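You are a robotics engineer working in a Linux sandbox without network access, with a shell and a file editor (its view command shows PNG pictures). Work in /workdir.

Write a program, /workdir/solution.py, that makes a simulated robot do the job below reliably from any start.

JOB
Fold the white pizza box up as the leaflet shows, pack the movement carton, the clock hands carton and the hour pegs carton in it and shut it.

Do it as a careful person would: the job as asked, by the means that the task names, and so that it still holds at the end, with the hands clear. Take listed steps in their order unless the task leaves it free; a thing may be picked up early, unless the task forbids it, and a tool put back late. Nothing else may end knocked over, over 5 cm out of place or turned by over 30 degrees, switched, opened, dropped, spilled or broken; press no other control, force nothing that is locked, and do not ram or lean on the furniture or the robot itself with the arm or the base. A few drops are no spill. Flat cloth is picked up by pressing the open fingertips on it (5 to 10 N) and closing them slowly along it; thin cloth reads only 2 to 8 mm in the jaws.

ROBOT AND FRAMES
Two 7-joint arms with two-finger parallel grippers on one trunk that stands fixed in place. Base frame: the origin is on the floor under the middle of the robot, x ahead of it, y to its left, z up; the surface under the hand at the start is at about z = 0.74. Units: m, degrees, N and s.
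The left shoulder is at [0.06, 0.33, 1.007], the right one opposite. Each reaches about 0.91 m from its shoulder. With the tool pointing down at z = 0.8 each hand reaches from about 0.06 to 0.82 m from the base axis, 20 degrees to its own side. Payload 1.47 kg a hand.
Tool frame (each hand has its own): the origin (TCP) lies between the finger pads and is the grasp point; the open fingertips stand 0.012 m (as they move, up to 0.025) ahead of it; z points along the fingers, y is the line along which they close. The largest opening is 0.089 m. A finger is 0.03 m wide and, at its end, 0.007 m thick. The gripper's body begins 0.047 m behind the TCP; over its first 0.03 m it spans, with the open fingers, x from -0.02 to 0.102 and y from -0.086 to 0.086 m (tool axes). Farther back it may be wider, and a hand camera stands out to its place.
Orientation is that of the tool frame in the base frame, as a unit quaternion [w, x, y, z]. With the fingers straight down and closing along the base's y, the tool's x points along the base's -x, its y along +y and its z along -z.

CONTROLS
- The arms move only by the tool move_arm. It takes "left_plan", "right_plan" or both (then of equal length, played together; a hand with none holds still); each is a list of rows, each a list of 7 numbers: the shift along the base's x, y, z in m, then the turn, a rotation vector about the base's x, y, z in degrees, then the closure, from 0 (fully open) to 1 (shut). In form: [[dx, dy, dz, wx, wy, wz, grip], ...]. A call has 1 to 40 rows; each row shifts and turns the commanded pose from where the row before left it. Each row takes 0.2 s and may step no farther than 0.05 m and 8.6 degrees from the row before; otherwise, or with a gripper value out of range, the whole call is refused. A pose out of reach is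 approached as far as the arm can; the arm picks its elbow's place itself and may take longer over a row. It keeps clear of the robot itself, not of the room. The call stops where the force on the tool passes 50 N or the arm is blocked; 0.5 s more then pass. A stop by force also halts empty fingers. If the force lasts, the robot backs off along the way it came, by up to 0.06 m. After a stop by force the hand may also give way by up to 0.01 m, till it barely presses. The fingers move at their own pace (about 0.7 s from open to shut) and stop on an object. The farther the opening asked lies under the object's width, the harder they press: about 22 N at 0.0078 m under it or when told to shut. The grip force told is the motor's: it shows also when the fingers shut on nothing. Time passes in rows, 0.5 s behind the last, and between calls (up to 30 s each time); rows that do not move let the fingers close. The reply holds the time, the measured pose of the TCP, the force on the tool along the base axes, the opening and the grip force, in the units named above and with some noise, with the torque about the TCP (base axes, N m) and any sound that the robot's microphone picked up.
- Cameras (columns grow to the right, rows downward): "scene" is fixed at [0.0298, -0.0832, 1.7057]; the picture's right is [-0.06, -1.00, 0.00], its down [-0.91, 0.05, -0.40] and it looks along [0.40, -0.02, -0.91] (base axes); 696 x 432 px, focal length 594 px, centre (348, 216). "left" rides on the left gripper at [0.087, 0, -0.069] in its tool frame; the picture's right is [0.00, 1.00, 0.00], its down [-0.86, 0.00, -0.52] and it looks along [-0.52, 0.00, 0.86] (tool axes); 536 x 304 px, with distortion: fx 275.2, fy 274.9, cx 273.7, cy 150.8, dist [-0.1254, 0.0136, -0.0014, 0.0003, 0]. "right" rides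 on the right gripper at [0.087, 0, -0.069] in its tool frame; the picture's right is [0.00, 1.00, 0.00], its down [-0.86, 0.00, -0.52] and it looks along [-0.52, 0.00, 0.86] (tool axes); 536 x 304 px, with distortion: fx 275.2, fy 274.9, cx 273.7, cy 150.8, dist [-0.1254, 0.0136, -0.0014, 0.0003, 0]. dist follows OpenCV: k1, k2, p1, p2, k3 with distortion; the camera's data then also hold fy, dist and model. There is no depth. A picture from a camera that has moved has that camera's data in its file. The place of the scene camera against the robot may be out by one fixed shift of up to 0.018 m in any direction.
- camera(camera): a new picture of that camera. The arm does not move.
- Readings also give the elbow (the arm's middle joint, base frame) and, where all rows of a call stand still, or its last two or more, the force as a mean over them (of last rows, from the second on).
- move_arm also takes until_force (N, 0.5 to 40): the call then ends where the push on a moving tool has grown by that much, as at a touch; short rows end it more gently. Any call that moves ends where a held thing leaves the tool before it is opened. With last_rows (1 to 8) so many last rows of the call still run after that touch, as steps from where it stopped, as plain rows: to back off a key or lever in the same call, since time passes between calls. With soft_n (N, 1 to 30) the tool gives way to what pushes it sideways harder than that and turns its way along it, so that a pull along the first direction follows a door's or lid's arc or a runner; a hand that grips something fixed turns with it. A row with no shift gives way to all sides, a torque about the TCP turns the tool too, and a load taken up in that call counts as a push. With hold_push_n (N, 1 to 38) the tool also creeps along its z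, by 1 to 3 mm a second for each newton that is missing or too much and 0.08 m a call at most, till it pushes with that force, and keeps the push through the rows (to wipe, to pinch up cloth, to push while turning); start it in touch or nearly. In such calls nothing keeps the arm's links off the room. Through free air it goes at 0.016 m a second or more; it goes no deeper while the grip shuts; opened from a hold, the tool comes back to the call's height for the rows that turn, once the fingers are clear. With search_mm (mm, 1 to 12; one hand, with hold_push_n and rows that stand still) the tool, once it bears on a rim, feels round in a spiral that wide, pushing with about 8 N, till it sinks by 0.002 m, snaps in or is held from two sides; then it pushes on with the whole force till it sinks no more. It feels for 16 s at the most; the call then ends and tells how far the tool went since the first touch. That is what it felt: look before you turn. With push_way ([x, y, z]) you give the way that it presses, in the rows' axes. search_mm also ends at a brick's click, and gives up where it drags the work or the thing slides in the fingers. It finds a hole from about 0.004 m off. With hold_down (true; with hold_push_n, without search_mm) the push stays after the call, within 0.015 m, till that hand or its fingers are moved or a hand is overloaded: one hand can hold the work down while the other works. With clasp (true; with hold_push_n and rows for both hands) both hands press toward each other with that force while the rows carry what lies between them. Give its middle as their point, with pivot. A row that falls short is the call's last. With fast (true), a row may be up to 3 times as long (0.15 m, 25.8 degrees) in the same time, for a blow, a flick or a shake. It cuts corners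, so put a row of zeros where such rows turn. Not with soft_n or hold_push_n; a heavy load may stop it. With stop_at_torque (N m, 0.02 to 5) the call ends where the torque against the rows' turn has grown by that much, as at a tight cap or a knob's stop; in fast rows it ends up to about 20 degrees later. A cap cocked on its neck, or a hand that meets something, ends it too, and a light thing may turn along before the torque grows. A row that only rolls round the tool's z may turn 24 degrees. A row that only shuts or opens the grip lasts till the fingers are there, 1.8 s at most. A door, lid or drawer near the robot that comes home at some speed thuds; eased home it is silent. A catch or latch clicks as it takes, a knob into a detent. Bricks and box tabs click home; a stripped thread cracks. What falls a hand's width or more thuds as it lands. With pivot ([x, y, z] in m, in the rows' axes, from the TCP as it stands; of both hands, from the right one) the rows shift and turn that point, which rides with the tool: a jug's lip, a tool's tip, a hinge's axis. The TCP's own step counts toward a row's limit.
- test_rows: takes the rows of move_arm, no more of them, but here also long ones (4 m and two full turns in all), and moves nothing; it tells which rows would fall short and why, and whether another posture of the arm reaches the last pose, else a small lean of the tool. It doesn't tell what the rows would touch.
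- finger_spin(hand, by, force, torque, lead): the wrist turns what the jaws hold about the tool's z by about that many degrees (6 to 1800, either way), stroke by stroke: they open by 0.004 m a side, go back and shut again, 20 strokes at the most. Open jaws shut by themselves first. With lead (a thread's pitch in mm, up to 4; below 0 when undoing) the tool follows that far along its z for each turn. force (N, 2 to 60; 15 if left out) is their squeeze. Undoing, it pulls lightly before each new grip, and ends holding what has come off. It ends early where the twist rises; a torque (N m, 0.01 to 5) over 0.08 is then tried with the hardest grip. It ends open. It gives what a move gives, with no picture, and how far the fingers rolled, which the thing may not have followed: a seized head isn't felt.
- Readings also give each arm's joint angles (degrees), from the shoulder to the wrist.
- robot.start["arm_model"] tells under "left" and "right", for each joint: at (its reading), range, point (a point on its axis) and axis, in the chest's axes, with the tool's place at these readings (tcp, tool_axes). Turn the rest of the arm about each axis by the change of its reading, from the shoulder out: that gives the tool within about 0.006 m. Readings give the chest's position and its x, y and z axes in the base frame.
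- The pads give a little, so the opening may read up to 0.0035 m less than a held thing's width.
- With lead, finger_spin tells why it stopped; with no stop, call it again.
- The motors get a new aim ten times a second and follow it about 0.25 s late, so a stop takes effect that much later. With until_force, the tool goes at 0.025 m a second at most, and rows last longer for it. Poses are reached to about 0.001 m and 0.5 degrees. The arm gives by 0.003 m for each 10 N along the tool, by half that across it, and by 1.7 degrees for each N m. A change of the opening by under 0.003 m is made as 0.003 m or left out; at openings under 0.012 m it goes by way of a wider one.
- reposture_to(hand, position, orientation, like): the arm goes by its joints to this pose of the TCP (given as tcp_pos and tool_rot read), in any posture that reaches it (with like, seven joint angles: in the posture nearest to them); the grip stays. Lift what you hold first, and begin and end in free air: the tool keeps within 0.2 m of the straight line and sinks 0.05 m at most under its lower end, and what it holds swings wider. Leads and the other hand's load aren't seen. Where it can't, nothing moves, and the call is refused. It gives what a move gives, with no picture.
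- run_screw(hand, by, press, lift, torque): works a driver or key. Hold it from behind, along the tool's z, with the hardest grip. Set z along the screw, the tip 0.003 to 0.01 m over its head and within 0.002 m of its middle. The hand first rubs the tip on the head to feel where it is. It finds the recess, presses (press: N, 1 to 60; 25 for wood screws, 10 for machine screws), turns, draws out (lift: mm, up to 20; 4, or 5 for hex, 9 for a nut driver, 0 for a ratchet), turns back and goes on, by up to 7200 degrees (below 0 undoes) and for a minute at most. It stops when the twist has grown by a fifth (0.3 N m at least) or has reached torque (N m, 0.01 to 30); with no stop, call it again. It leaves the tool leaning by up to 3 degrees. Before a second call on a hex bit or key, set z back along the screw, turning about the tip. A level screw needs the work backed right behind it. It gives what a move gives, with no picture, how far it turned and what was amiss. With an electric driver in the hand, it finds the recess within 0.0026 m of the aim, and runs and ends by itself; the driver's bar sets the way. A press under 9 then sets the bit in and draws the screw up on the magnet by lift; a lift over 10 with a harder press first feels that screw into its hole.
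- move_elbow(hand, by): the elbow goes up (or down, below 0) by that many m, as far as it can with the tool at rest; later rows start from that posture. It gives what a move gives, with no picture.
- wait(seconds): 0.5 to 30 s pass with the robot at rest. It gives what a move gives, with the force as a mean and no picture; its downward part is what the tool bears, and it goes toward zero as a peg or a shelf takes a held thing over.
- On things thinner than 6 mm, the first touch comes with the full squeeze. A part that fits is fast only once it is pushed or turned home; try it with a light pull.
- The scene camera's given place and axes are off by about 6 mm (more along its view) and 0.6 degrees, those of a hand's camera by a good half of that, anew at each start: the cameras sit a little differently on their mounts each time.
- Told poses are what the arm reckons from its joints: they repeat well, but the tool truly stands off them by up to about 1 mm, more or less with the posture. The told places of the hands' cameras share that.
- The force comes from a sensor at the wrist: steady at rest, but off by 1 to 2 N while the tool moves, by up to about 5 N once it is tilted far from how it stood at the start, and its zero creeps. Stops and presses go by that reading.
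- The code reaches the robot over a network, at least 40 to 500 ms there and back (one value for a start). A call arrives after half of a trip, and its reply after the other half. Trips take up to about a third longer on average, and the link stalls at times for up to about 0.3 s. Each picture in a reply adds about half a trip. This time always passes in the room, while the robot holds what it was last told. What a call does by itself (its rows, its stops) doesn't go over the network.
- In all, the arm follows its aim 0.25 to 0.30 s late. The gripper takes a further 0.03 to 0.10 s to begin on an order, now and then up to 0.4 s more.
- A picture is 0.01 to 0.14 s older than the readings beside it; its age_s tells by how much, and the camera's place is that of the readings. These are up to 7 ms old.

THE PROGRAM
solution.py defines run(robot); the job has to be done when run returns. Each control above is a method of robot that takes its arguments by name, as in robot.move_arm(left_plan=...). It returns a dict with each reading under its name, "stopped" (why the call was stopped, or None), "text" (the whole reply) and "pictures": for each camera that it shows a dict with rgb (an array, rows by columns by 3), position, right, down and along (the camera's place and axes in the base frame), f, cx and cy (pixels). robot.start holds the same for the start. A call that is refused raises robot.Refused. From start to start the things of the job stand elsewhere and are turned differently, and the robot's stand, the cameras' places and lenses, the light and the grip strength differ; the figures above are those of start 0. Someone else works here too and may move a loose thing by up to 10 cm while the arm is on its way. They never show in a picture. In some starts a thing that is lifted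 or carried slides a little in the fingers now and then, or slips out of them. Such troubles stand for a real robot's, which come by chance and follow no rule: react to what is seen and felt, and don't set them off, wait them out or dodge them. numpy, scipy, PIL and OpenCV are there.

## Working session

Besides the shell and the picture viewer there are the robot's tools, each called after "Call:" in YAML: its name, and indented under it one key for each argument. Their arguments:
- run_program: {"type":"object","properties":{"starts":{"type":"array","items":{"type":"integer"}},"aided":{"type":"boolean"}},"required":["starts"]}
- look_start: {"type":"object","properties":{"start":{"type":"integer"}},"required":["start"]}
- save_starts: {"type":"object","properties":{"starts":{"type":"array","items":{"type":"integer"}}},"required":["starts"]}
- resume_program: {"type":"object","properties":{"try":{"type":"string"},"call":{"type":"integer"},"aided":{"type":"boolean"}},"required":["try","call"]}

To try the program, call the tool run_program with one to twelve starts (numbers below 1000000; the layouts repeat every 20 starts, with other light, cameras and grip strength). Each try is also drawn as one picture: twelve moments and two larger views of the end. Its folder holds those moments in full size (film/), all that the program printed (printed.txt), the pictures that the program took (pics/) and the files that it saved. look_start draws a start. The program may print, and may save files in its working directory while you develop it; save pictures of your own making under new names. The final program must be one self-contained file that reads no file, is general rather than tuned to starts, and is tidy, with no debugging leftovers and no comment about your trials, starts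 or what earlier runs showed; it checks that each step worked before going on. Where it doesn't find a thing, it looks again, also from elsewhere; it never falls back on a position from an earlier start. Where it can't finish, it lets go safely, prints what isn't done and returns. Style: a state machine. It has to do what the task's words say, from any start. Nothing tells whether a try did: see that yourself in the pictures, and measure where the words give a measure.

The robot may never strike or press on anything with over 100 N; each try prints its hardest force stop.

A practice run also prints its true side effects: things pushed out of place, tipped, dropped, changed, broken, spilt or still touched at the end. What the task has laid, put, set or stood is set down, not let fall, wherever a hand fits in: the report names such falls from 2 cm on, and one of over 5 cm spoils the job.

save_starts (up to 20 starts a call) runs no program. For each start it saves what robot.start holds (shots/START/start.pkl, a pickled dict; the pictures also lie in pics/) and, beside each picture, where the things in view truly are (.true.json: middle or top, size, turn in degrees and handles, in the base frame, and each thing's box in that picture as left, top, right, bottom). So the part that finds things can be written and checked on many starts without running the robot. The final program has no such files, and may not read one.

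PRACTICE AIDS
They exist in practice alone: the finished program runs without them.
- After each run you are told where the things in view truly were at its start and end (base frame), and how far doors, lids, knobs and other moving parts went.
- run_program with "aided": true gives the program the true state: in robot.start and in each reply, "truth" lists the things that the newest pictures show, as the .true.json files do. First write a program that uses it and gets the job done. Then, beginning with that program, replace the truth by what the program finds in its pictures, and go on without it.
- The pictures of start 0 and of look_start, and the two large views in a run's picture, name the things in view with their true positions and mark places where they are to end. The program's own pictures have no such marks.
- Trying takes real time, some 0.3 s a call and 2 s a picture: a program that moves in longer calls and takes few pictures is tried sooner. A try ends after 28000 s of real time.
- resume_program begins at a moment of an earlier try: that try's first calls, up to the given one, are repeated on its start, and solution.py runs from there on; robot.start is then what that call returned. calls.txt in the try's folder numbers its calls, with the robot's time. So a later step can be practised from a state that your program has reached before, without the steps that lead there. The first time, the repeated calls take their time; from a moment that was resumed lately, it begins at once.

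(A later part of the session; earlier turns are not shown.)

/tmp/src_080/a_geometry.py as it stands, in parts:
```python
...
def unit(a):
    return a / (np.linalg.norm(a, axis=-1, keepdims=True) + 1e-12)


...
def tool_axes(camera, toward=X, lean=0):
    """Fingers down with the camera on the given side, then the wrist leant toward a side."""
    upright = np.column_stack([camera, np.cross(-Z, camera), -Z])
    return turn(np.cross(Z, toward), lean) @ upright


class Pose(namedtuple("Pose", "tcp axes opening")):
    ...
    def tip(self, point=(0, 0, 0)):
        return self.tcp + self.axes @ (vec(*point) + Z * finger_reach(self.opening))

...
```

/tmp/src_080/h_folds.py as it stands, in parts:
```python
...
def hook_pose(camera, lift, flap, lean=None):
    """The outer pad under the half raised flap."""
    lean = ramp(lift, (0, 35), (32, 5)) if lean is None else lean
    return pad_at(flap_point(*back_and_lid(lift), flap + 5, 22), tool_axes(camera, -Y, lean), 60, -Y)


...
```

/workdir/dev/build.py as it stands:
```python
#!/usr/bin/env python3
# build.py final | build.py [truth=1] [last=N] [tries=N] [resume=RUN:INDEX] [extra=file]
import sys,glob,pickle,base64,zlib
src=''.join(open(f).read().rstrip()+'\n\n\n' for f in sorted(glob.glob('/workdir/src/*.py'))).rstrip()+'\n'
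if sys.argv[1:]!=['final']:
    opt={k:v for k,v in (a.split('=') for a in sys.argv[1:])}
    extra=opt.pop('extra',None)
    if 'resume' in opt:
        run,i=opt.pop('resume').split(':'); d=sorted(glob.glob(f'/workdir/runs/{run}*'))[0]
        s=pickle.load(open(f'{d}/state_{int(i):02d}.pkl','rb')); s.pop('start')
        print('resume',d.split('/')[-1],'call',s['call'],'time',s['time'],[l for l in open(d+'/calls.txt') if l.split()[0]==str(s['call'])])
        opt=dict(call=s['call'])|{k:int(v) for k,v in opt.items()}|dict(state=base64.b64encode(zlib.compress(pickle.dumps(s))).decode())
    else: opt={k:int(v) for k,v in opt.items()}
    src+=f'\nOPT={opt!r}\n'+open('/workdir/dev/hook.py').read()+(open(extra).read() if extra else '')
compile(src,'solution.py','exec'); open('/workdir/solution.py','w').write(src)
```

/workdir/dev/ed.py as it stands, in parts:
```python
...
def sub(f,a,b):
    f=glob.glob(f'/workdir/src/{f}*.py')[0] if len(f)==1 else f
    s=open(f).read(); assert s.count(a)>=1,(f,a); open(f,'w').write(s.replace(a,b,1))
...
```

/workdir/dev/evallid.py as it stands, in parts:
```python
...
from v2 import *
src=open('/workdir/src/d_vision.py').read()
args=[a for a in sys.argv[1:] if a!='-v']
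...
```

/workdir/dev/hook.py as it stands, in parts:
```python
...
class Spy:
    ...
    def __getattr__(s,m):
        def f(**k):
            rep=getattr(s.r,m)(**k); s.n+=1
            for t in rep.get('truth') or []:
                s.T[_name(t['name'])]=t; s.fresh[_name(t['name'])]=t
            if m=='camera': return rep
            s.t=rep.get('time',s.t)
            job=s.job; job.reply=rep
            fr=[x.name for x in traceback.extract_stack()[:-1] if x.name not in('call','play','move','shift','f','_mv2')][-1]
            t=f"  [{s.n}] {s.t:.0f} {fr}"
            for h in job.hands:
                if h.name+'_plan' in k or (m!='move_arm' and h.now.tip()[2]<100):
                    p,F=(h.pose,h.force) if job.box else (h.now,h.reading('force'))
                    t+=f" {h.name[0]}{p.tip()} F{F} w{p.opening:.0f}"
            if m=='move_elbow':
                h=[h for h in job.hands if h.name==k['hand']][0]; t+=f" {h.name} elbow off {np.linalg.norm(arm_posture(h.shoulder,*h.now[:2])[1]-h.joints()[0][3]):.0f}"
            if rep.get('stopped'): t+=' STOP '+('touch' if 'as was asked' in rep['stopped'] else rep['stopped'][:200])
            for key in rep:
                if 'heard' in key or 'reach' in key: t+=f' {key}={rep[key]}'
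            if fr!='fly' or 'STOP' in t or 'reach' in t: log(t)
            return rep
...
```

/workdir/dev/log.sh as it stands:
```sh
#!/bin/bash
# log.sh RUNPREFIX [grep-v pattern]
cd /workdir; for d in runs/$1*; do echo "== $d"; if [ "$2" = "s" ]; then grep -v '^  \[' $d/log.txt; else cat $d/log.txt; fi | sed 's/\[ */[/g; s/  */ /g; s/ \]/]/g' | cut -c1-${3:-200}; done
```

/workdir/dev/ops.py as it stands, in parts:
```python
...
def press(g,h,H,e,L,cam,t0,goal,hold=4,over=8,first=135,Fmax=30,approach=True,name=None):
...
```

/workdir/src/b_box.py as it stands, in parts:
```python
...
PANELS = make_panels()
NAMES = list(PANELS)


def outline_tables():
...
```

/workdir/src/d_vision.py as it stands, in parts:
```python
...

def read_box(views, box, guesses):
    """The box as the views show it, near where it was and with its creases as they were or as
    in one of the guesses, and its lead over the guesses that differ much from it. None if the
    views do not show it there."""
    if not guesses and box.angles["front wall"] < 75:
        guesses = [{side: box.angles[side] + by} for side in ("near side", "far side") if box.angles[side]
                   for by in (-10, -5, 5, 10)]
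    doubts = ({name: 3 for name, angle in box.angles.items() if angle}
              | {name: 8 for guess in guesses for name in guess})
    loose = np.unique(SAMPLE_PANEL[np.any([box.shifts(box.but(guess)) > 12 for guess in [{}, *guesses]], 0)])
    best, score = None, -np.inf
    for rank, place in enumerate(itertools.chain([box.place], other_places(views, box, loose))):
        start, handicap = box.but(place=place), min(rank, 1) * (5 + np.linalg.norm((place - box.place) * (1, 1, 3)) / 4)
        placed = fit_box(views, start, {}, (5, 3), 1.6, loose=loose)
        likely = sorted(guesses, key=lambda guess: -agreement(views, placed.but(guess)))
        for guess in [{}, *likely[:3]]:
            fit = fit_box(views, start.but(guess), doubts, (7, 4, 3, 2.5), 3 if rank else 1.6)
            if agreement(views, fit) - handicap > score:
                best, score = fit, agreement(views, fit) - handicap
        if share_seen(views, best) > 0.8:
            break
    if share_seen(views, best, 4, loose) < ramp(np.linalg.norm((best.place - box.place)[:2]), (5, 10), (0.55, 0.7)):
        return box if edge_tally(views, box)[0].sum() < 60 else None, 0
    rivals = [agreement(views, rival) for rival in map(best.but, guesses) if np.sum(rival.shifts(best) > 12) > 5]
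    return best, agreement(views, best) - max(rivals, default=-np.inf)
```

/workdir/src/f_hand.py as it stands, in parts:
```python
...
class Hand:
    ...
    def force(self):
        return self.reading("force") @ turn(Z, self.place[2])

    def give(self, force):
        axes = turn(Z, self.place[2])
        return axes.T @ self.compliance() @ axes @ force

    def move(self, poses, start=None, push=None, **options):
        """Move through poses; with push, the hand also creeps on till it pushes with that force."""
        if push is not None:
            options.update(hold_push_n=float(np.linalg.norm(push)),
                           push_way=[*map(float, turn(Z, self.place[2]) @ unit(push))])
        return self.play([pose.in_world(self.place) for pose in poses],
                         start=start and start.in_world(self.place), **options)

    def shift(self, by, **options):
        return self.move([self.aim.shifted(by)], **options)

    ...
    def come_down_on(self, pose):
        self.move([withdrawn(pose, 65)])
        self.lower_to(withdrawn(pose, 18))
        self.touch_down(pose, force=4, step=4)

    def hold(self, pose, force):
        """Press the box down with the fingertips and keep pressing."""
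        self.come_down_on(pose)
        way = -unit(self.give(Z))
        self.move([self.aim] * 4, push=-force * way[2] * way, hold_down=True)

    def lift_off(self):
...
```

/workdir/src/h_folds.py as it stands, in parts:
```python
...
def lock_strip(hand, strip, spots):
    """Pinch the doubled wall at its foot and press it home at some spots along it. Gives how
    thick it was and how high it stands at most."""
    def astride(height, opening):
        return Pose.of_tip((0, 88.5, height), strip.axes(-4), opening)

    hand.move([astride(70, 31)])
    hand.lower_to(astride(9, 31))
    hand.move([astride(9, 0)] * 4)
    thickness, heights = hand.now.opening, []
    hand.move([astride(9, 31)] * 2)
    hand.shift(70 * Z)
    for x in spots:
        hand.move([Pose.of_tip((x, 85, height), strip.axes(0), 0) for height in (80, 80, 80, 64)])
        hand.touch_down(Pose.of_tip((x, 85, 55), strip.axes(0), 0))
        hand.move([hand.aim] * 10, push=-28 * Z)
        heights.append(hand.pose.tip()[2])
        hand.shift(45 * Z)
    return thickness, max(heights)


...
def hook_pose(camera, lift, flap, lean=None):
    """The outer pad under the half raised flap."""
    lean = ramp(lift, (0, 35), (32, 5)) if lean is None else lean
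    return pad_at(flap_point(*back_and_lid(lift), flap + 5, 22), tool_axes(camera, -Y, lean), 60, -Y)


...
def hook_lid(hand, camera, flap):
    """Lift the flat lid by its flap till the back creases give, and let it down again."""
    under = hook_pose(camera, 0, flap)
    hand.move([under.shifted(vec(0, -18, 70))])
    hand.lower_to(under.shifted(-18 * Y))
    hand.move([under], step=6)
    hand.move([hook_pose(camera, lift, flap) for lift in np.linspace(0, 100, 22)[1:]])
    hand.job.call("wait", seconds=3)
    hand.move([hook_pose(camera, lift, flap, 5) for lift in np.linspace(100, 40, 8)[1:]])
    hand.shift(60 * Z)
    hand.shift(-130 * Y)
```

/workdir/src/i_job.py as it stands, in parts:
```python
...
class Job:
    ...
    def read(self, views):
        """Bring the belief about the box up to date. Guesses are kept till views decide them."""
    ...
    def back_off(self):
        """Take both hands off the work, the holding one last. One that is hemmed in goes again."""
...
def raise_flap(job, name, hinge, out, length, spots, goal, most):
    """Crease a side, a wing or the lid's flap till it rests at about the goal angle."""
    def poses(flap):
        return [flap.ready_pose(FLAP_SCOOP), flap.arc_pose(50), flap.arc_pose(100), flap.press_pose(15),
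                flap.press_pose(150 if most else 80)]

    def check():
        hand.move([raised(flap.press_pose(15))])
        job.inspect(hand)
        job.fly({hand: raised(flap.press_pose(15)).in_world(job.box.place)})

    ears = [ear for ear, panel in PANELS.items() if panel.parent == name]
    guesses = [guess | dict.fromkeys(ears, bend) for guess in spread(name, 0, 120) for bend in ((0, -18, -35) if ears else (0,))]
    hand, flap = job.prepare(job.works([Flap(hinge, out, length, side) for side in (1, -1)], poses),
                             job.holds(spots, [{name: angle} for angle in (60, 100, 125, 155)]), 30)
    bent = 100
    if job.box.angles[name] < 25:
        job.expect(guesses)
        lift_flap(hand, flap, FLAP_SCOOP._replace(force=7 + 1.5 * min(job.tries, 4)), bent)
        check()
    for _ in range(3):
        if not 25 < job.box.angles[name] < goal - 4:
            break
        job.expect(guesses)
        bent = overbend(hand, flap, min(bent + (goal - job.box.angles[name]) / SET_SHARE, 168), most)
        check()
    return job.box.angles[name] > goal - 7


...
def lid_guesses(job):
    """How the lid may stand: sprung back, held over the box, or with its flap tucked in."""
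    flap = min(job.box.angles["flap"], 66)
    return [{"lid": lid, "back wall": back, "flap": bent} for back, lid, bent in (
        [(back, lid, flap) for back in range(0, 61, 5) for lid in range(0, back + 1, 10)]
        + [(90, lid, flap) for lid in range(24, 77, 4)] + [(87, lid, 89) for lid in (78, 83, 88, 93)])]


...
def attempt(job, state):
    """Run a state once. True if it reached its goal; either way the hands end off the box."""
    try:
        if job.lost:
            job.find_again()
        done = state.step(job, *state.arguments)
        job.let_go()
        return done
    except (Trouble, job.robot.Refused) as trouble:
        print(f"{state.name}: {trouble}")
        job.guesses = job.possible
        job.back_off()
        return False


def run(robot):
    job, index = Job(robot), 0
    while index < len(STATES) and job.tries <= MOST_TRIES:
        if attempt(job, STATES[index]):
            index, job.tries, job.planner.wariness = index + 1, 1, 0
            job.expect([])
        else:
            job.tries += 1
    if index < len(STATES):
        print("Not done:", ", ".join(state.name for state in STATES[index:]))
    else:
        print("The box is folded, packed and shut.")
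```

```bash
cd /workdir; dev/log.sh 086 x 420 | head -60
```

```text
== runs/086_start3
STATE 4 turn in the far front ear try 1 call 125 t 0 07:49:02
 PLAN margin 24 box [379.8 -142. -0.4] work left cam-90 lean0@-180 [68. 61. 23.] hold right cam-90 lean12@180 [-40. -50. 4.] 0.1s
 [127] 263 raise_elbow right elbow off 56 right hand out of reach, approached as far as the arm can=row 1
 [129] 267 raise_elbow left elbow off 31 left hand out of reach, approached as far as the arm can=row 1
 LOOK 131 seen 0.64 moved [-0.4 0.3 0.] err -0.0 1.8 -0.06 ffe -35/-13 fbe -35/-13 nbe -35/-18
RANGE [[-175.0, 175.0], [-116.0, 118.0], [-175.0, 175.0], [-3.0, 181.0], [-175.0, 175.0], [-95.0, 178.0], [-175.0, 175.0]]
 J start [19.6 -42.6 15.1 168.3 5.9 43.2 118.6] elbow [-96. -371.1 516.9] plan [-65.4 -417.9 522.3] [-65.2 -50. 125.] [-0.1 -0.3 -0.1]
 [132] 271 come_down_on r[-52.7 -49.6 65.3] F[-0.4 -0.1 0.] w0
 [133] 274 lower_to r[-42.5 -50.1 17.1] F[0. -0.3 -0.1] w0
 [134] 276 touch_down r[-41.3 -50.3 3.7] F[-0.8 -0.6 2.2] w0 STOP touch
 J down [-4.1 -8.1 32.7 170.5 -11.7 6.2 130.3] elbow [64. -302. 562.9] plan [75.8 -320.4 564.1] [-41.3 -50.3 3.7] [-0.8 -0.6 2.2]
way [-0.4 -0.2 -0.9] [[0.54, 0.12, 0.2], [0.12, 0.4, 0.11], [0.2, 0.11, 0.47]]
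 [135] 277 hold r[-40.9 -50.1 3.4] F[-1.2 -1.4 4.1] w0 STOP stopped in row 4 (right hand): the force on the tool passed its limit at 58 N (the readings are from after the stop); the commanded pose is now the measured one
 J held [-6.5 -8.1 34.7 170.7 -14.1 5.3 132.3] elbow [64.9 -300.1 563.1] plan [76.6 -319.7 564.1] [-40.9 -50.1 3.4] [-1.2 -1.4 4.1]
time: 277.2
left_tcp_pos: [0.5217, -0.0478, 0.8887]
left_tool_rot: [-0.073, -0.701, 0.706, 0.072]
left_force: [0.0, 0.2, -0.2]
left_mean force: [-0.08, 0.1, 0.2]
left_ft_torque: [-0.01, 0.02, 0.01]
left_width: 0.0
left_grasp_force: 22.8
left_joint angles: [24.0, 37.8, 18.0, 77.3, -3.6, 75.5, -49.9]
left_elbow: [0.254, 0.226, 1.208]
right_tcp_pos: [0.3329, -0.1926, 0.7672]
right_tool_rot: [0.075, -0.702, 0.704, -0.076]
right_force: [-1.2, -1.4, 4.1]
right_mean force: [-7.15, -4.53, 21.9]
right_ft_torque: [0.01, 0.02, 0.02]
right_width: 0.0
right_grasp_force: 22.9
right_joint angles: [-6.5, -8.1, 34.7, 170.7, -14.1, 5.3, 132.3]
right_elbow: [0.0649, -0.3001, 1.3031]
right joints allow a turn about the tool's z of: [60.0, -330.0]
chest position: [-0.0001, -0.0002, 1.007]
chest axes: [[1.0, 0.0, 0.0001], [0.0, 1.0, 0.0], [-0.0001, 0.0, 1.0]]
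stops so far: 1, the hardest at 58 N
stopped in row 4 (right hand): the force on the tool passed its limit at 58 N (the readings are from after the stop); the commanded pose is now the measured one
PRINT turn in the far front ear: stopped in row 4 (right hand): the force on the tool passed its limit at 58 N (the readings are from after the stop); the commanded pose is now the measured one
 [136] 279 lift_off r[-66.1 -50.8 128.2] F[-0.1 -0.2 -0.2] w0
FAILED turn in the far front ear
STATE 4 turn in the far front ear try 2 call 136 t 279 07:49:27
 PLAN margin 24 box [379.4 -141.7 -0.3] work left cam-90 lean0@-180 [68. 61. 23.] hold right cam-90 lean12@180 [-40. -50. 4.] 0.1s
 LOOK 138 seen 0.65 moved [0.7 0.4 -0.3] err -1.5 1.7 -0.12 ffe -35/-13 fbe -35/-13 nbe -35/-18
RANGE [[-175.0, 175.0], [-116.0, 118.0], [-175.0, 175.0], [-3.0, 181.0], [-175.0, 175.0], [-95.0, 178.0], [-175.0, 175.0]]
 J start [18.8 -44. 16.4 168.5 6.9 43.9 117.4] elbow [-102.8 -369.9 513.1] plan [-69. -422. 519.1] [-66.6 -51.6 128.2] [-0.1 -0.2 -0.2]
 [139] 284 come_down_on r[-52.7 -49.8 64.3] F[-0.1 -0.4 -0.4] w0
 [140] 287 lower_to r[-42.6 -50.2 17.9] F[-0.1 -0.3 -0.1] w0
 [141] 288 touch_down r[-41.1 -49.9 3.8] F[-1.1 -0.1 2.3] w0 STOP touch
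 J down [-6.6 -8.3 35.6 170.6 -11.1 5.6 130.7] elbow [63.8 -300. 562.8] plan [76.4 -319.9 564.1] [-41.1 -49.9 3.8] [-1.1 -0.1 2.3]
way [-0.4 -0.2 -0.9] [[0.54, 0.12, 0.2], [0.12, 0.4, 0.1], [0.2, 0.1, 0.46]]
 [142] 290 hold r[-40.9 -50. 3.3] F[-2.5 -1.1 8.6] w0
 J held [-7.4 -8.1 36.3 170.6 -11.8 5.4 131.3] elbow [65.2 -299. 563.2] plan [77.3 -319.3 564.] [-40.9 -50. 3.3] [-2.5 -1.1 8.6]
time: 290.0
left_tcp_pos: [0.5218, -0.0477, 0.8887]
left_tool_rot: [-0.073, -0.701, 0.706, 0.072]
left_force: [0.0, 0.1, 0.3]
left_mean force: [-0.1, 0.18, 0.24]
left_ft_torque: [-0.01, 0.0, 0.01]
```

```bash
cd /workdir/dev; cat ed.py; python3 - <<'E'
from ed import *
sub('f_hand','''    def hold(self, pose, force):
        """Press the box down with the fingertips and keep pressing."""
        self.come_down_on(pose)
        way = -unit(self.give(Z))
        self.move([self.aim] * 4, push=-force * way[2] * way, hold_down=True)
''','''    def press(self, force, rows, **options):
        """Press straight down from a touch. Creeping all the way up to a force overshoots, so most
        of it is built up by bending the arm."""
        way = -unit(self.give(Z))
        self.shift(self.give(-0.8 * force * Z), step=4)
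        self.move([self.aim] * rows, push=-force * way[2] * way, **options)

    def hold(self, pose, force):
        """Press the box down with the fingertips and keep pressing."""
        self.come_down_on(pose)
        self.press(force, 3, hold_down=True)
''')
sub('h_folds','''        hand.move([hand.aim] * 10, push=-28 * Z)
''','''        hand.press(28, 8)
''')
sub('h_folds','flap + 5, 22), tool_axes(camera, -Y, lean), 60, -Y)','flap + 5, 19), tool_axes(camera, -Y, lean), 60, -Y)')
sub('h_folds','''    hand.move([hook_pose(camera, lift, flap) for lift in np.linspace(0, 100, 22)[1:]])
''','''    hand.move([hook_pose(camera, lift, flap + min(lift, 10)) for lift in np.linspace(0, 100, 22)[1:]])
''')
sub('h_folds','''    """Lift the flat lid by its flap till the back creases give, and let it down again."""''','''    """Lift the flat lid by its flap till the back creases give, and let it down again. The flap is
    bent a little further on the way, for its spring to keep it from sliding off the pad."""''')
sub('i_job','''[(back, lid, flap) for back in range(0, 61, 5) for lid in range(0, back + 1, 10)]''','''[(back, lid, flap) for back in range(0, 61, 2) for lid in range(0, back + 1, 12)]''')
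sub('d_vision','''        guesses = [{side: box.angles[side] + by} for side in ("near side", "far side") if box.angles[side]
                   for by in (-10, -5, 5, 10)]
''','''        guesses = drifts(box)
''')
sub('d_vision','''def read_box(views, box, guesses):''','''def drifts(box):
    """How raised sides and their open ears may stand otherwise than believed, till the front wall holds them."""
    sides = [side for side in ("near side", "far side") if box.angles[side]]
    return ([{side: box.angles[side] + by} for side in sides for by in (-10, -5, 5, 10)]
            + [{ear: bend for ear in EARS[side] if box.angles[ear] < 10} for side in sides for bend in (-12, -22, -32)])


def read_box(views, box, guesses):''')
sub('b_box','''NAMES = list(PANELS)
''','''NAMES = list(PANELS)
EARS = {f"{side} side": (f"{side} front ear", f"{side} back ear") for side in ("near", "far")}
''')
sub('i_job','''    ears = [ear for ear, panel in PANELS.items() if panel.parent == name]
''','''    ears = EARS.get(name, ())
''')
E
cat evallid.py
```

```text
import glob
def sub(f,a,b):
    f=glob.glob(f'/workdir/src/{f}*.py')[0] if len(f)==1 else f
    s=open(f).read(); assert s.count(a)>=1,(f,a); open(f,'w').write(s.replace(a,b,1))
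def between(f,a,b,new):
    """replace from marker a up to (not including) marker b"""
    f=glob.glob(f'/workdir/src/{f}*.py')[0] if len(f)==1 else f
    s=open(f).read(); i=s.index(a); j=s.index(b,i+1) if b else len(s); open(f,'w').write(s[:i]+new+s[j:])
import sys; sys.path.insert(0,'/workdir/dev')
import v2
from v2 import *
src=open('/workdir/src/d_vision.py').read()
args=[a for a in sys.argv[1:] if a!='-v']
for a,b in zip(args[3::2],args[4::2]):
    assert a in src,a; src=src.replace(a,b)
exec(src,v2.__dict__)
fs=[f for p in args[0].split(',') for f in sorted(glob.glob(f'/workdir/runs/{p}*/look_*.pkl'))]; rows=[]; k=0; t0=time.time(); fails=0
for f in fs:
    d=pickle.load(open(f,'rb'))
    if not d['true']: continue
    b0=Box(*d['box']); tb=Box(*d['true']); lid=tb.angles['back wall']>10
    if (args[1]=='lid')!=lid: continue
    if np.hypot(*(b0.place-tb.place)[:2])>150: continue
    k+=1
    if lid and len(d['views'])==1 and d['guesses'] and tb.angles['back wall']>85: b0=b0.but({'back wall':90,'lid':35} if tb.angles['lid']<50 else {'back wall':90,'lid':66} if tb.angles['lid']<75 else {'back wall':87,'lid':83,'flap':89})
    if k%int(args[2]): continue
    vs=v2.views_of(d); b,lead=v2.read_box(vs,b0,d['guesses']); tag=f[14:-4].replace('start','').replace('look_','')+f' n{len(vs)} d{np.hypot(*(b0.place-tb.place)[:2]):.0f}'
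    if b is None: fails+=1; print(tag,'FAILED',f'true share {v2.share_seen(vs,tb,4):.2f} of {v2.edge_tally(vs,tb)[0].sum():.0f}'); continue
    e=b.place-tb.place; names=list(d['guesses'][0]) if d['guesses'] else []
    if lid: ae=abs(b.angles['back wall']+b.angles['lid']-tb.angles['back wall']-tb.angles['lid'])
    else: ae=max([abs(b.angles[n]-tb.angles[n]) for n in names[:1]]+[0])*(lead>=4)
    rows.append((np.hypot(*e[:2]),abs(wrap(e[2])),ae,v2.share_seen(vs,b),v2.edge_tally(vs,b,2.5)[1].sum(),lead<4))
    if rows[-1][0]>5 or ae>9 or '-v' in sys.argv: print(tag,e,f'seen {rows[-1][3]:.2f} lead {lead:.0f}',*(f'{n} {b.angles[n]:.0f}/{tb.angles[n]:.0f}' for n in names[:3]))
R=np.array(rows); np.set_printoptions(precision=2)
print(len(R),'fails',fails,'undecided',R[:,5].sum(),'err',np.percentile(R[:,0],[50,90,99]),'yaw',np.percentile(R[:,1],[50,90,99]),'angle',np.percentile(R[:,2],[50,90,99]),'share',np.percentile(R[:,3],[1,10,50]),f'{(time.time()-t0)/len(R):.1f}s')Traceback (most recent call last):
  File "<stdin>", line 2, in <module>
  File "/workdir/dev/ed.py", line 4, in sub
    s=open(f).read(); assert s.count(a)>=1,(f,a); open(f,'w').write(s.replace(a,b,1))
      ~~~~^^^
FileNotFoundError: [Errno 2] No such file or directory: 'f_hand'
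```

```bash
cd /workdir/dev; export OMP_NUM_THREADS=1 OPENBLAS_NUM_THREADS=1; python3 evallid.py 084 rest 4 > /tmp/before.txt & sleep 3; python3 - <<'E'
from ed import *
sub('f','''    def hold(self, pose, force):
        """Press the box down with the fingertips and keep pressing."""
        self.come_down_on(pose)
        way = -unit(self.give(Z))
        self.move([self.aim] * 4, push=-force * way[2] * way, hold_down=True)
''','''    def press(self, force, rows, **options):
        """Press straight down from a touch. Creeping all the way up to a force overshoots, so most
        of it is built up by bending the arm."""
        way = -unit(self.give(Z))
        self.shift(self.give(-0.8 * force * Z), step=4)
        self.move([self.aim] * rows, push=-force * way[2] * way, **options)

    def hold(self, pose, force):
        """Press the box down with the fingertips and keep pressing."""
        self.come_down_on(pose)
        self.press(force, 3, hold_down=True)
''')
sub('h','''        hand.move([hand.aim] * 10, push=-28 * Z)
''','''        hand.press(28, 8)
''')
sub('h','flap + 5, 22), tool_axes(camera, -Y, lean), 60, -Y)','flap + 5, 19), tool_axes(camera, -Y, lean), 60, -Y)')
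sub('h','''    hand.move([hook_pose(camera, lift, flap) for lift in np.linspace(0, 100, 22)[1:]])
''','''    hand.move([hook_pose(camera, lift, flap + min(lift, 10)) for lift in np.linspace(0, 100, 22)[1:]])
''')
sub('h','''    """Lift the flat lid by its flap till the back creases give, and let it down again."""''','''    """Lift the flat lid by its flap till the back creases give, and let it down again. The flap is
    bent a little further on the way, for its spring to keep it from sliding off the pad."""''')
sub('i','''[(back, lid, flap) for back in range(0, 61, 5) for lid in range(0, back + 1, 10)]''','''[(back, lid, flap) for back in range(0, 61, 2) for lid in range(0, back + 1, 12)]''')
sub('d','''        guesses = [{side: box.angles[side] + by} for side in ("near side", "far side") if box.angles[side]
                   for by in (-10, -5, 5, 10)]
''','''        guesses = drifts(box)
''')
sub('d','''def read_box(views, box, guesses):''','''def drifts(box):
    """How raised sides and their open ears may stand otherwise than believed, till the front wall holds them."""
    sides = [side for side in EARS if box.angles[side]]
    return ([{side: box.angles[side] + by} for side in sides for by in (-10, -5, 5, 10)]
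            + [{ear: bend for ear in EARS[side] if box.angles[ear] < 10} for side in sides for bend in (-12, -22, -32)])


def read_box(views, box, guesses):''')
sub('b','''NAMES = list(PANELS)
''','''NAMES = list(PANELS)
EARS = {f"{side} side": (f"{side} front ear", f"{side} back ear") for side in ("near", "far")}
''')
sub('i','''    ears = [ear for ear, panel in PANELS.items() if panel.parent == name]
''','''    ears = EARS.get(name, ())
''')
E
python3 evallid.py 084 rest 4 > /tmp/after.txt; wait; cat /tmp/before.txt; echo; cat /tmp/after.txt
```

```text
084_22/0227 n1 d1 [ 0.3  0.8 -0.4] seen 0.95 lead 13 front wall 49/39 wall top 12/27 inner wall 2/2
084_29/0243 n2 d2 FAILED true share 0.84 of 156
114 fails 1 undecided 10.0 err [1.2  2.33 3.65] yaw [0.13 0.37 0.62] angle [0.   1.64 3.93] share [0.58 0.77 0.88] 1.0s

084_22/0227 n1 d1 [ 0.3  0.8 -0.4] seen 0.95 lead 13 front wall 49/39 wall top 12/27 inner wall 2/2
084_29/0243 n2 d2 FAILED true share 0.84 of 156
114 fails 1 undecided 23.0 err [1.21 2.29 3.14] yaw [0.13 0.37 0.61] angle [0.   1.64 3.93] share [0.61 0.79 0.9 ] 1.0s
```

```bash
cd /workdir/dev; python3 - <<'E'
from ed import *
sub('i','''        job.guesses = job.possible
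        job.back_off()
''','''        job.back_off()
''')
sub('i','''            job.tries += 1
''','''            job.tries, job.guesses = job.tries + 1, job.possible
''')
s=open('hook.py').read()
s=s.replace('''t+=f" {h.name[0]}{p.tip()} F{F} w{p.opening:.0f}"''','''t+=f" {h.name[0]}{p.tip()} F{F} w{p.opening:.0f}"+(f" mean {np.linalg.norm(rep[h.name+'_mean force']):.0f}" if 'hold_push_n' in k and h.name+'_mean force' in rep else '')''')
open('hook.py','w').write(s)
E
cd ..; python3 dev/build.py tries=2 resume=084_start3:4 last=7
```

```text
resume 084_start3 call 125 time 257.9 ['125 257.9 s move_arm\n']
```

Call:
resume_program:
  try: "084_start3"
  call: 125
  aided: true

```text
start 3: the program ran to its end; ended at 561 s after 146 calls; force stops 0; side effects: none; picture: runs/087_start3/film.png
truly, at the start (base frame, m): white pizza box middle [0.421, -0.148, 0.741], turned 178.0 degrees; movement carton middle [0.546, 0.197, 0.763], turned 92.0 degrees; white pizza box inside top [0.421, -0.15, 0.743], turned 178.0 degrees; clock hands carton middle [0.461, 0.194, 0.76], turned 92.0 degrees; hour pegs carton middle [0.386, 0.191, 0.761], turned 92.0 degrees; order goods board middle [0.466, 0.194, 0.746], turned 92.0 degrees; white pizza box inner wall middle [0.427, 0.024, 0.741], turned to 0.0 degrees (shut 90.0, open 0.0); white pizza box front wall middle [0.425, -0.032, 0.741], turned to -0.0 degrees (shut 90.0, open 0.0); white pizza box right side middle [0.3, -0.144, 0.741], turned to 0.0 degrees (shut 90.0, open 0.0); white pizza box right front ear middle [0.304, -0.026, 0.741], turned to -0.0 degrees (shut 90.0, open 0.0); white pizza box wall top middle [0.426, -0.004, 0.741], turned to -0.0 degrees (shut 90.0, open 0.0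); white pizza box back wall middle [0.417, -0.264, 0.741], turned to -0.0 degrees (shut 90.0, open 0.0); white pizza box left side middle [0.542, -0.152, 0.741], turned to 0.0 degrees (shut 90.0, open 0.0); white pizza box right back ear middle [0.296, -0.259, 0.741], turned to 0.0 degrees (shut 90.0, open 0.0); white pizza box left front ear middle [0.546, -0.035, 0.741], turned to -0.0 degrees (shut 90.0, open 0.0); box folding leaflet middle [0.683, -0.167, 0.873], turned -87.0 degrees
truly, at the end (base frame, m): white pizza box middle [0.395, -0.282, 0.741], turned 180.0 degrees; movement carton middle [0.546, 0.197, 0.763], turned 92.0 degrees; white pizza box inside top [0.395, -0.284, 0.743], turned 180.0 degrees; clock hands carton middle [0.461, 0.194, 0.76], turned 92.0 degrees; hour pegs carton middle [0.386, 0.191, 0.761], turned 92.0 degrees; white pizza box wall top middle [0.395, -0.194, 0.791], turned to 90.2 degrees (shut 90.0, open 0.0); white pizza box back wall middle [0.395, -0.398, 0.742], turned to 0.2 degrees (shut 90.0, open 0.0); white pizza box right back ear middle [0.325, -0.371, 0.766], turned to 87.9 degrees (shut 90.0, open 0.0); white pizza box left back ear middle [0.464, -0.372, 0.766], turned to 86.7 degrees (shut 90.0, open 0.0); white pizza box front wall middle [0.395, -0.19, 0.766], turned to 89.4 degrees (shut 90.0, open 0.0); white pizza box inner wall middle [0.395, -0.197, 0.766], turned to 89.0 degrees (shut 90.0, open 0.0); white pizza box lid middle [0.394, -0.509, 0.742], turned to -0.2 degrees (shut 90.0, open 0.0); white pizza box left front ear middle [0.463, -0.194, 0.766], turned to 89.6 degrees (shut 90.0, open 0.0); white pizza box right lid wing middle [0.283, -0.512, 0.742], turned to 0.1 degrees (shut 90.0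, open 0.0); white pizza box left lid wing middle [0.506, -0.513, 0.742], turned to 0.1 degrees (shut 90.0, open 0.0); white pizza box right side middle [0.298, -0.282, 0.766], turned to 89.2 degrees (shut 90.0, open 0.0)
truly, parts that move: white pizza box inner wall turns from 90 (shut) to 0 (open) degrees: 0 at the start, 0 to 109.3 on the way, 89 at the end; white pizza box front wall turns from 90 (shut) to 0 (open) degrees: -0 at the start, -0 to 90.6 on the way, 89.4 at the end; white pizza box right side turns from 90 (shut) to 0 (open) degrees: 0 at the start, 0 to 90.2 on the way, 89.2 at the end; white pizza box right front ear turns from 90 (shut) to 0 (open) degrees: -0 at the start, -0 to 91.5 on the way, 89.6 at the end; white pizza box wall top turns from 90 (shut) to 0 (open) degrees: -0 at the start, -0 to 97.2 on the way, 90.2 at the end; white pizza box back wall turns from 90 (shut) to 0 (open) degrees: -0 at the start, -0.2 to 0.3 on the way, 0.2 at the end; white pizza box left side turns from 90 (shut) to 0 (open) degrees: 0 at the start, 0 to 90.9 on the way, 89.2 at the end; white pizza box right back ear turns from 90 (shut) to 0 (open) degrees: 0 at the start, -18.3 to 154.9 on the way, 87.9 at the end
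The box is folded, packed and shut.
```

```bash
cd /workdir; dev/log.sh 087 x 170 | grep -E 'STATE|press|LOOK|FAIL|click|lock_'; python3 dev/build.py tries=3 resume=084_start3:14
```

```text
STATE 4 turn in the far front ear try 1 call 125 t 0 07:53:58
 LOOK 131 seen 0.84 moved [-0.6 0.2 -0.1] err -0.2 1.7 -0.18 nbe -37/-18
 [135] 276 press r[-41.2 -49.3 2.7] F[-9.1 -7.8 35.7] w0
 [136] 277 press r[-41.2 -49.5 2.8] F[-4.9 -4.6 24.3] w0 mean 18
 LOOK 137 seen 0.81 moved [0.7 0.4 -0.2] err -1.3 1.0 -0.20 nbe -37/-18
 LOOK 144 seen 0.92 lead 8 moved [0.4 0.4 -0.1] err -1.2 1.5 -0.51 fs 78/79 ffe 87/85 nbe -37/-18
STATE 5 turn in the near back ear try 1 call 145 t 299 07:55:02
 LOOK 149 seen 0.95 moved [0.6 0.3 0.1] err -0.7 1.7 -0.39 nbe -37/-18
 LOOK 156 seen 0.92 moved [-0.5 -0.2 0.1] err 1.4 2.3 0.26 nbe -37/-18
 LOOK 160 seen 0.93 moved [-1.3 -1.1 -0.2] err -0.0 1.3 -0.03 
 [164] 342 press l[0.7 50.7 2.7] F[-0. 1.7 14.2] w0
 [165] 343 press l[0.7 50.8 2.6] F[0.1 1.7 17.7] w0 mean 17
 LOOK 166 seen 0.96 moved [-0.6 0.3 -0.] err -1.3 2.3 -0.10 
 LOOK 173 seen 0.91 lead 9 moved [0.2 -0.3 0.1] err -1.0 2.1 0.05 ns 80/80 nbe 83/88
STATE 6 turn in the far back ear try 1 call 174 t 365 07:56:49
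 LOOK 178 seen 0.97 moved [0.6 -0. -0.1] err -0.6 1.8 -0.00 nbe 83/88
 LOOK 185 seen 0.96 moved [-0.7 0.5 0.1] err -0.2 2.0 -0.14 nbe 83/88
 LOOK 190 seen 0.92 moved [0.3 -0.8 0.2] err 0.1 1.2 0.02 
 [194] 402 press l[0.4 51.8 3.3] F[1.3 -0.5 11.7] w0
 [195] 403 press l[0.5 51.8 3.1] F[0.7 0.9 16.4] w0 mean 15
 LOOK 196 seen 0.95 moved [0.1 -0.6 0.1] err -0.0 1.6 0.18 
 LOOK 203 seen 0.91 lead 9 moved [0.1 -0.3 -0.] err 0.2 1.4 0.13 fs 79/80 fbe 83/87
STATE 7 fold and lock the front wall try 1 call 204 t 426 07:58:20
 LOOK 208 seen 0.98 moved [-0.8 0.4 -0.3] err -0.6 1.8 -0.12 fbe 83/87
 LOOK 215 seen 0.90 moved [-1.5 -0.3 0.1] err 1.0 2.2 0.29 fbe 83/87
 LOOK 219 seen 0.96 moved [-1.3 -1.1 -0.4] err -0.3 1.1 -0.13 
 [223] 467 press r[0.4 -57.9 4.1] F[1.5 -0.8 19.1] w0
 [224] 469 press r[0.3 -57.9 4.1] F[1.6 -0.6 29.5] w0 mean 28
 LOOK 225 seen 0.98 moved [-0.1 -0.1 -0.] err -0.4 0.9 -0.15 
 LOOK 238 seen 0.98 lead 32 moved [-0.3 -0.5 -0.1] err -0.8 1.1 -0.13 fw 40/37 wt 24/31 iw 5/1
 LOOK 258 seen 0.96 lead 61 moved [-0.2 0. 0.1] err -1.0 -0.1 -0.11 fw 89/90 wt 90/78 iw 90/101
 [259] 540 lock_strip l[-0.3 88.2 69.9] F[0.3 -0.2 0.2] w31
 [261] 544 lock_strip l[0.2 88. 8.9] F[-0.8 1.7 0.3] w10
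 [262] 545 lock_strip l[-0.4 89.8 8.6] F[-0.1 -0.6 -0.1] w31
 [263] 547 lock_strip l[-0.9 89.6 79.4] F[-0.6 -0.5 0.1] w31
 [264] 548 lock_strip l[0.8 84.7 63.6] F[0. -0.3 0.4] w0
 [265] 550 touch_down l[0.2 85.5 52.9] F[0. -0.1 0.1] w0 STOP touch heard=click, click
 [266] 552 press l[0.1 85.2 51.9] F[0. -0.4 18.7] w0
 [267] 554 press l[0.1 84.4 51.4] F[-0.8 -0.4 28.5] w0 mean 26
 [268] 555 lock_strip l[-5.9 92.8 72.9] F[-0.2 -0.3 0.] w0
 LOOK 270 seen 0.92 lead 56 moved [-0.3 0.8 0.1] err -1.3 0.7 0.00 fw 90/89 wt 90/90 iw 90/89
resume 084_start3 call 439 time 915.1 ['439 915.3 s camera\n']
```

Call:
resume_program:
  try: "084_start3"
  call: 439
  aided: true

```text
start 3: the program ran to its end; ended at 1081 s after 73 calls; force stops 2, the hardest at 61 N; side effects: none; picture: runs/088_start3/film.png
truly, at the start (base frame, m): white pizza box middle [0.421, -0.148, 0.741], turned 178.0 degrees; movement carton middle [0.546, 0.197, 0.763], turned 92.0 degrees; white pizza box inside top [0.421, -0.15, 0.743], turned 178.0 degrees; clock hands carton middle [0.461, 0.194, 0.76], turned 92.0 degrees; hour pegs carton middle [0.386, 0.191, 0.761], turned 92.0 degrees; order goods board middle [0.466, 0.194, 0.746], turned 92.0 degrees; white pizza box inner wall middle [0.427, 0.024, 0.741], turned to 0.0 degrees (shut 90.0, open 0.0); white pizza box front wall middle [0.425, -0.032, 0.741], turned to -0.0 degrees (shut 90.0, open 0.0); white pizza box right side middle [0.3, -0.144, 0.741], turned to 0.0 degrees (shut 90.0, open 0.0); white pizza box right front ear middle [0.304, -0.026, 0.741], turned to -0.0 degrees (shut 90.0, open 0.0); white pizza box wall top middle [0.426, -0.004, 0.741], turned to -0.0 degrees (shut 90.0, open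 0.0); white pizza box back wall middle [0.417, -0.264, 0.741], turned to -0.0 degrees (shut 90.0, open 0.0); white pizza box left side middle [0.542, -0.152, 0.741], turned to 0.0 degrees (shut 90.0, open 0.0); white pizza box right back ear middle [0.296, -0.259, 0.741], turned to 0.0 degrees (shut 90.0, open 0.0); white pizza box left front ear middle [0.546, -0.035, 0.741], turned to -0.0 degrees (shut 90.0, open 0.0); box folding leaflet middle [0.683, -0.167, 0.873], turned -87.0 degrees
truly, at the end (base frame, m): white pizza box middle [0.348, -0.229, 0.741], turned 180.0 degrees; white pizza box inside top [0.348, -0.23, 0.743], turned 180.0 degrees; green cloth middle [0.482, 0.479, 0.757], its own corners [[0.441, 0.594, 0.741], [0.47, 0.502, 0.74], [0.598, 0.383, 0.741], [0.418, 0.442, 0.741]], 25% lying open; white pizza box back wall middle [0.347, -0.321, 0.766], turned to 87.5 degrees (shut 90.0, open 0.0); white pizza box left back ear middle [0.416, -0.318, 0.766], turned to 89.4 degrees (shut 90.0, open 0.0); white pizza box lid middle [0.348, -0.236, 0.79], turned to 92.8 degrees (shut 90.0, open 0.0); white pizza box right lid wing middle [0.257, -0.232, 0.771], turned to 95.4 degrees (shut 90.0, open 0.0); white pizza box right side middle [0.251, -0.228, 0.766], turned to 89.8 degrees (shut 90.0, open 0.0); white pizza box left lid wing middle [0.437, -0.233, 0.771], turned to 97.2 degrees (shut 90.0, open 0.0); white pizza box left side middle [0.444, -0.229, 0.766], turned to 89.3 degrees (shut 90.0, open 0.0); white pizza box wall top middle [0.348, -0.14, 0.791], turned to 90.4 degrees (shut 90.0, open 0.0); order goods board middle [0.466, 0.194, 0.746], turned 92.0 degrees; white pizza box lid flap middle [0.348, -0.148, 0.77], turned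 to 86.9 degrees (shut 90.0, open 0.0); white pizza box inner wall middle [0.348, -0.144, 0.766], turned to 88.8 degrees (shut 90.0, open 0.0); white pizza box front wall middle [0.348, -0.137, 0.766], turned to 89.4 degrees (shut 90.0, open 0.0)
truly, parts that move: white pizza box inner wall turns from 90 (shut) to 0 (open) degrees: 0 at the start, 0 to 110.2 on the way, 88.8 at the end; white pizza box front wall turns from 90 (shut) to 0 (open) degrees: -0 at the start, -0 to 90.7 on the way, 89.4 at the end; white pizza box right side turns from 90 (shut) to 0 (open) degrees: 0 at the start, 0 to 90.5 on the way, 89.8 at the end; white pizza box right front ear turns from 90 (shut) to 0 (open) degrees: -0 at the start, -0 to 101.7 on the way, 89.6 at the end; white pizza box wall top turns from 90 (shut) to 0 (open) degrees: -0 at the start, -0 to 96.8 on the way, 90.4 at the end; white pizza box back wall turns from 90 (shut) to 0 (open) degrees: -0 at the start, -0.2 to 90.5 on the way, 87.5 at the end; white pizza box left side turns from 90 (shut) to 0 (open) degrees: 0 at the start, 0 to 91.3 on the way, 89.3 at the end; white pizza box right back ear turns from 90 (shut) to 0 (open) degrees: 0 at the start, -18.3 to 154.5 on the way, 89.4 at the end
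The box is folded, packed and shut.
```

```bash
cd /workdir; dev/log.sh 088 x 170 | head -24
```

```text
== runs/088_start3
STATE 14 crease the back wall try 1 call 439 t 0 08:16:30
 PLAN margin 21 box [334.8 -257.2 7.6] work right cam0 lean5@-90 [0. -17. 230.] hold left cam58 lean24@90 [-20. 15. 10.] 0.0s
 LOOK 443 seen 0.88 moved [0.3 -0.4 0.1] err -0.5 0.7 -0.04 wt 76/90 iw 103/89
 [444] 926 come_down_on l[-20.9 39.3 65.5] F[-0.8 -0.5 -0.1] w0
 [445] 929 lower_to l[-18.7 19.1 17.7] F[-0.5 0.2 0.2] w0
 [446] 931 touch_down l[-20.3 16.2 8.8] F[-0.4 0.6 1.] w0 STOP touch
 [447] 932 press l[-20.1 16.5 8.1] F[-0.8 -1.4 12.8] w0
 [448] 933 press l[-20.2 16.5 8.] F[-1. -0.3 16.9] w0 mean 16
 LOOK 449 seen 0.93 moved [-0. -0.3 0.1] err -0.6 1.1 -0.03 wt 76/90 iw 103/89
 [450] 934 hook_lid r[0.4 -316.5 103.5] F[0.9 -0.9 -0.7] w60
 [451] 938 lower_to r[-0.8 -315.8 34.2] F[0.6 -0.7 -0.8] w60
 [452] 939 hook_lid r[0.3 -298.8 33.9] F[0.9 -1.6 -1.] w60
 [453] 944 hook_lid r[-0.6 -16.7 227.8] F[1.4 -1. 1.] w60
 [454] 948 hook_lid l[-20.1 16.9 8.] F[-0.9 -0.2 16.9] w0
 [455] 950 hook_lid r[0.9 -235.7 155.9] F[0.8 -0.4 -0.6] w60
 [456] 952 hook_lid r[1.6 -235.7 215.8] F[0.5 -0.6 -0.7] w60
 [457] 954 hook_lid r[1.7 -365.7 215.7] F[0.4 -0.6 -0.5] w60
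 LOOK 458 seen 0.99 lead 78 moved [-0.4 -0. -0.] err -1.0 0.9 0.02 wt 76/90 iw 103/89 bw 21/27 lid 9/2 flap 59/60
 [459] 959 lift_off l[-20.9 69. 123.4] F[-0.4 0.1 0.5] w0
 DONE 459
STATE 15 shut the lid try 1 call 459 t 959 08:17:29
 PLAN margin 19 box [334.6 -258. 7.9] -> [353. -240. 0.] work right cam-90 lean12@-90 [0. -109. 4.] hold left cam73 lean30@90 [-20. 15. 11.] 0.8s
 [461] 964 raise_elbow right elbow off 16 right hand out of reach, approached as far as the arm can=row 1
```

```bash
cd /workdir/dev; python3 - <<'E'
from ed import *
sub('f','''        self.shift(self.give(-0.8 * force * Z), step=4)
''','''        for share in (0.4, 0.9):
            self.shift(self.give(-Z * max(share * force - self.force[2], 0)), step=4)
''')
E
cd ..; sed -n '/def press/,/hold_down=True/p' src/f_hand.py; python3 dev/build.py tries=6
```

```text
    def press(self, force, rows, **options):
        """Press straight down from a touch. Creeping all the way up to a force overshoots, so most
        of it is built up by bending the arm."""
        way = -unit(self.give(Z))
        for share in (0.4, 0.9):
            self.shift(self.give(-Z * max(share * force - self.force[2], 0)), step=4)
        self.move([self.aim] * rows, push=-force * way[2] * way, **options)

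    def hold(self, pose, force):
        """Press the box down with the fingertips and keep pressing."""
        self.come_down_on(pose)
        self.press(force, 3, hold_down=True)
```

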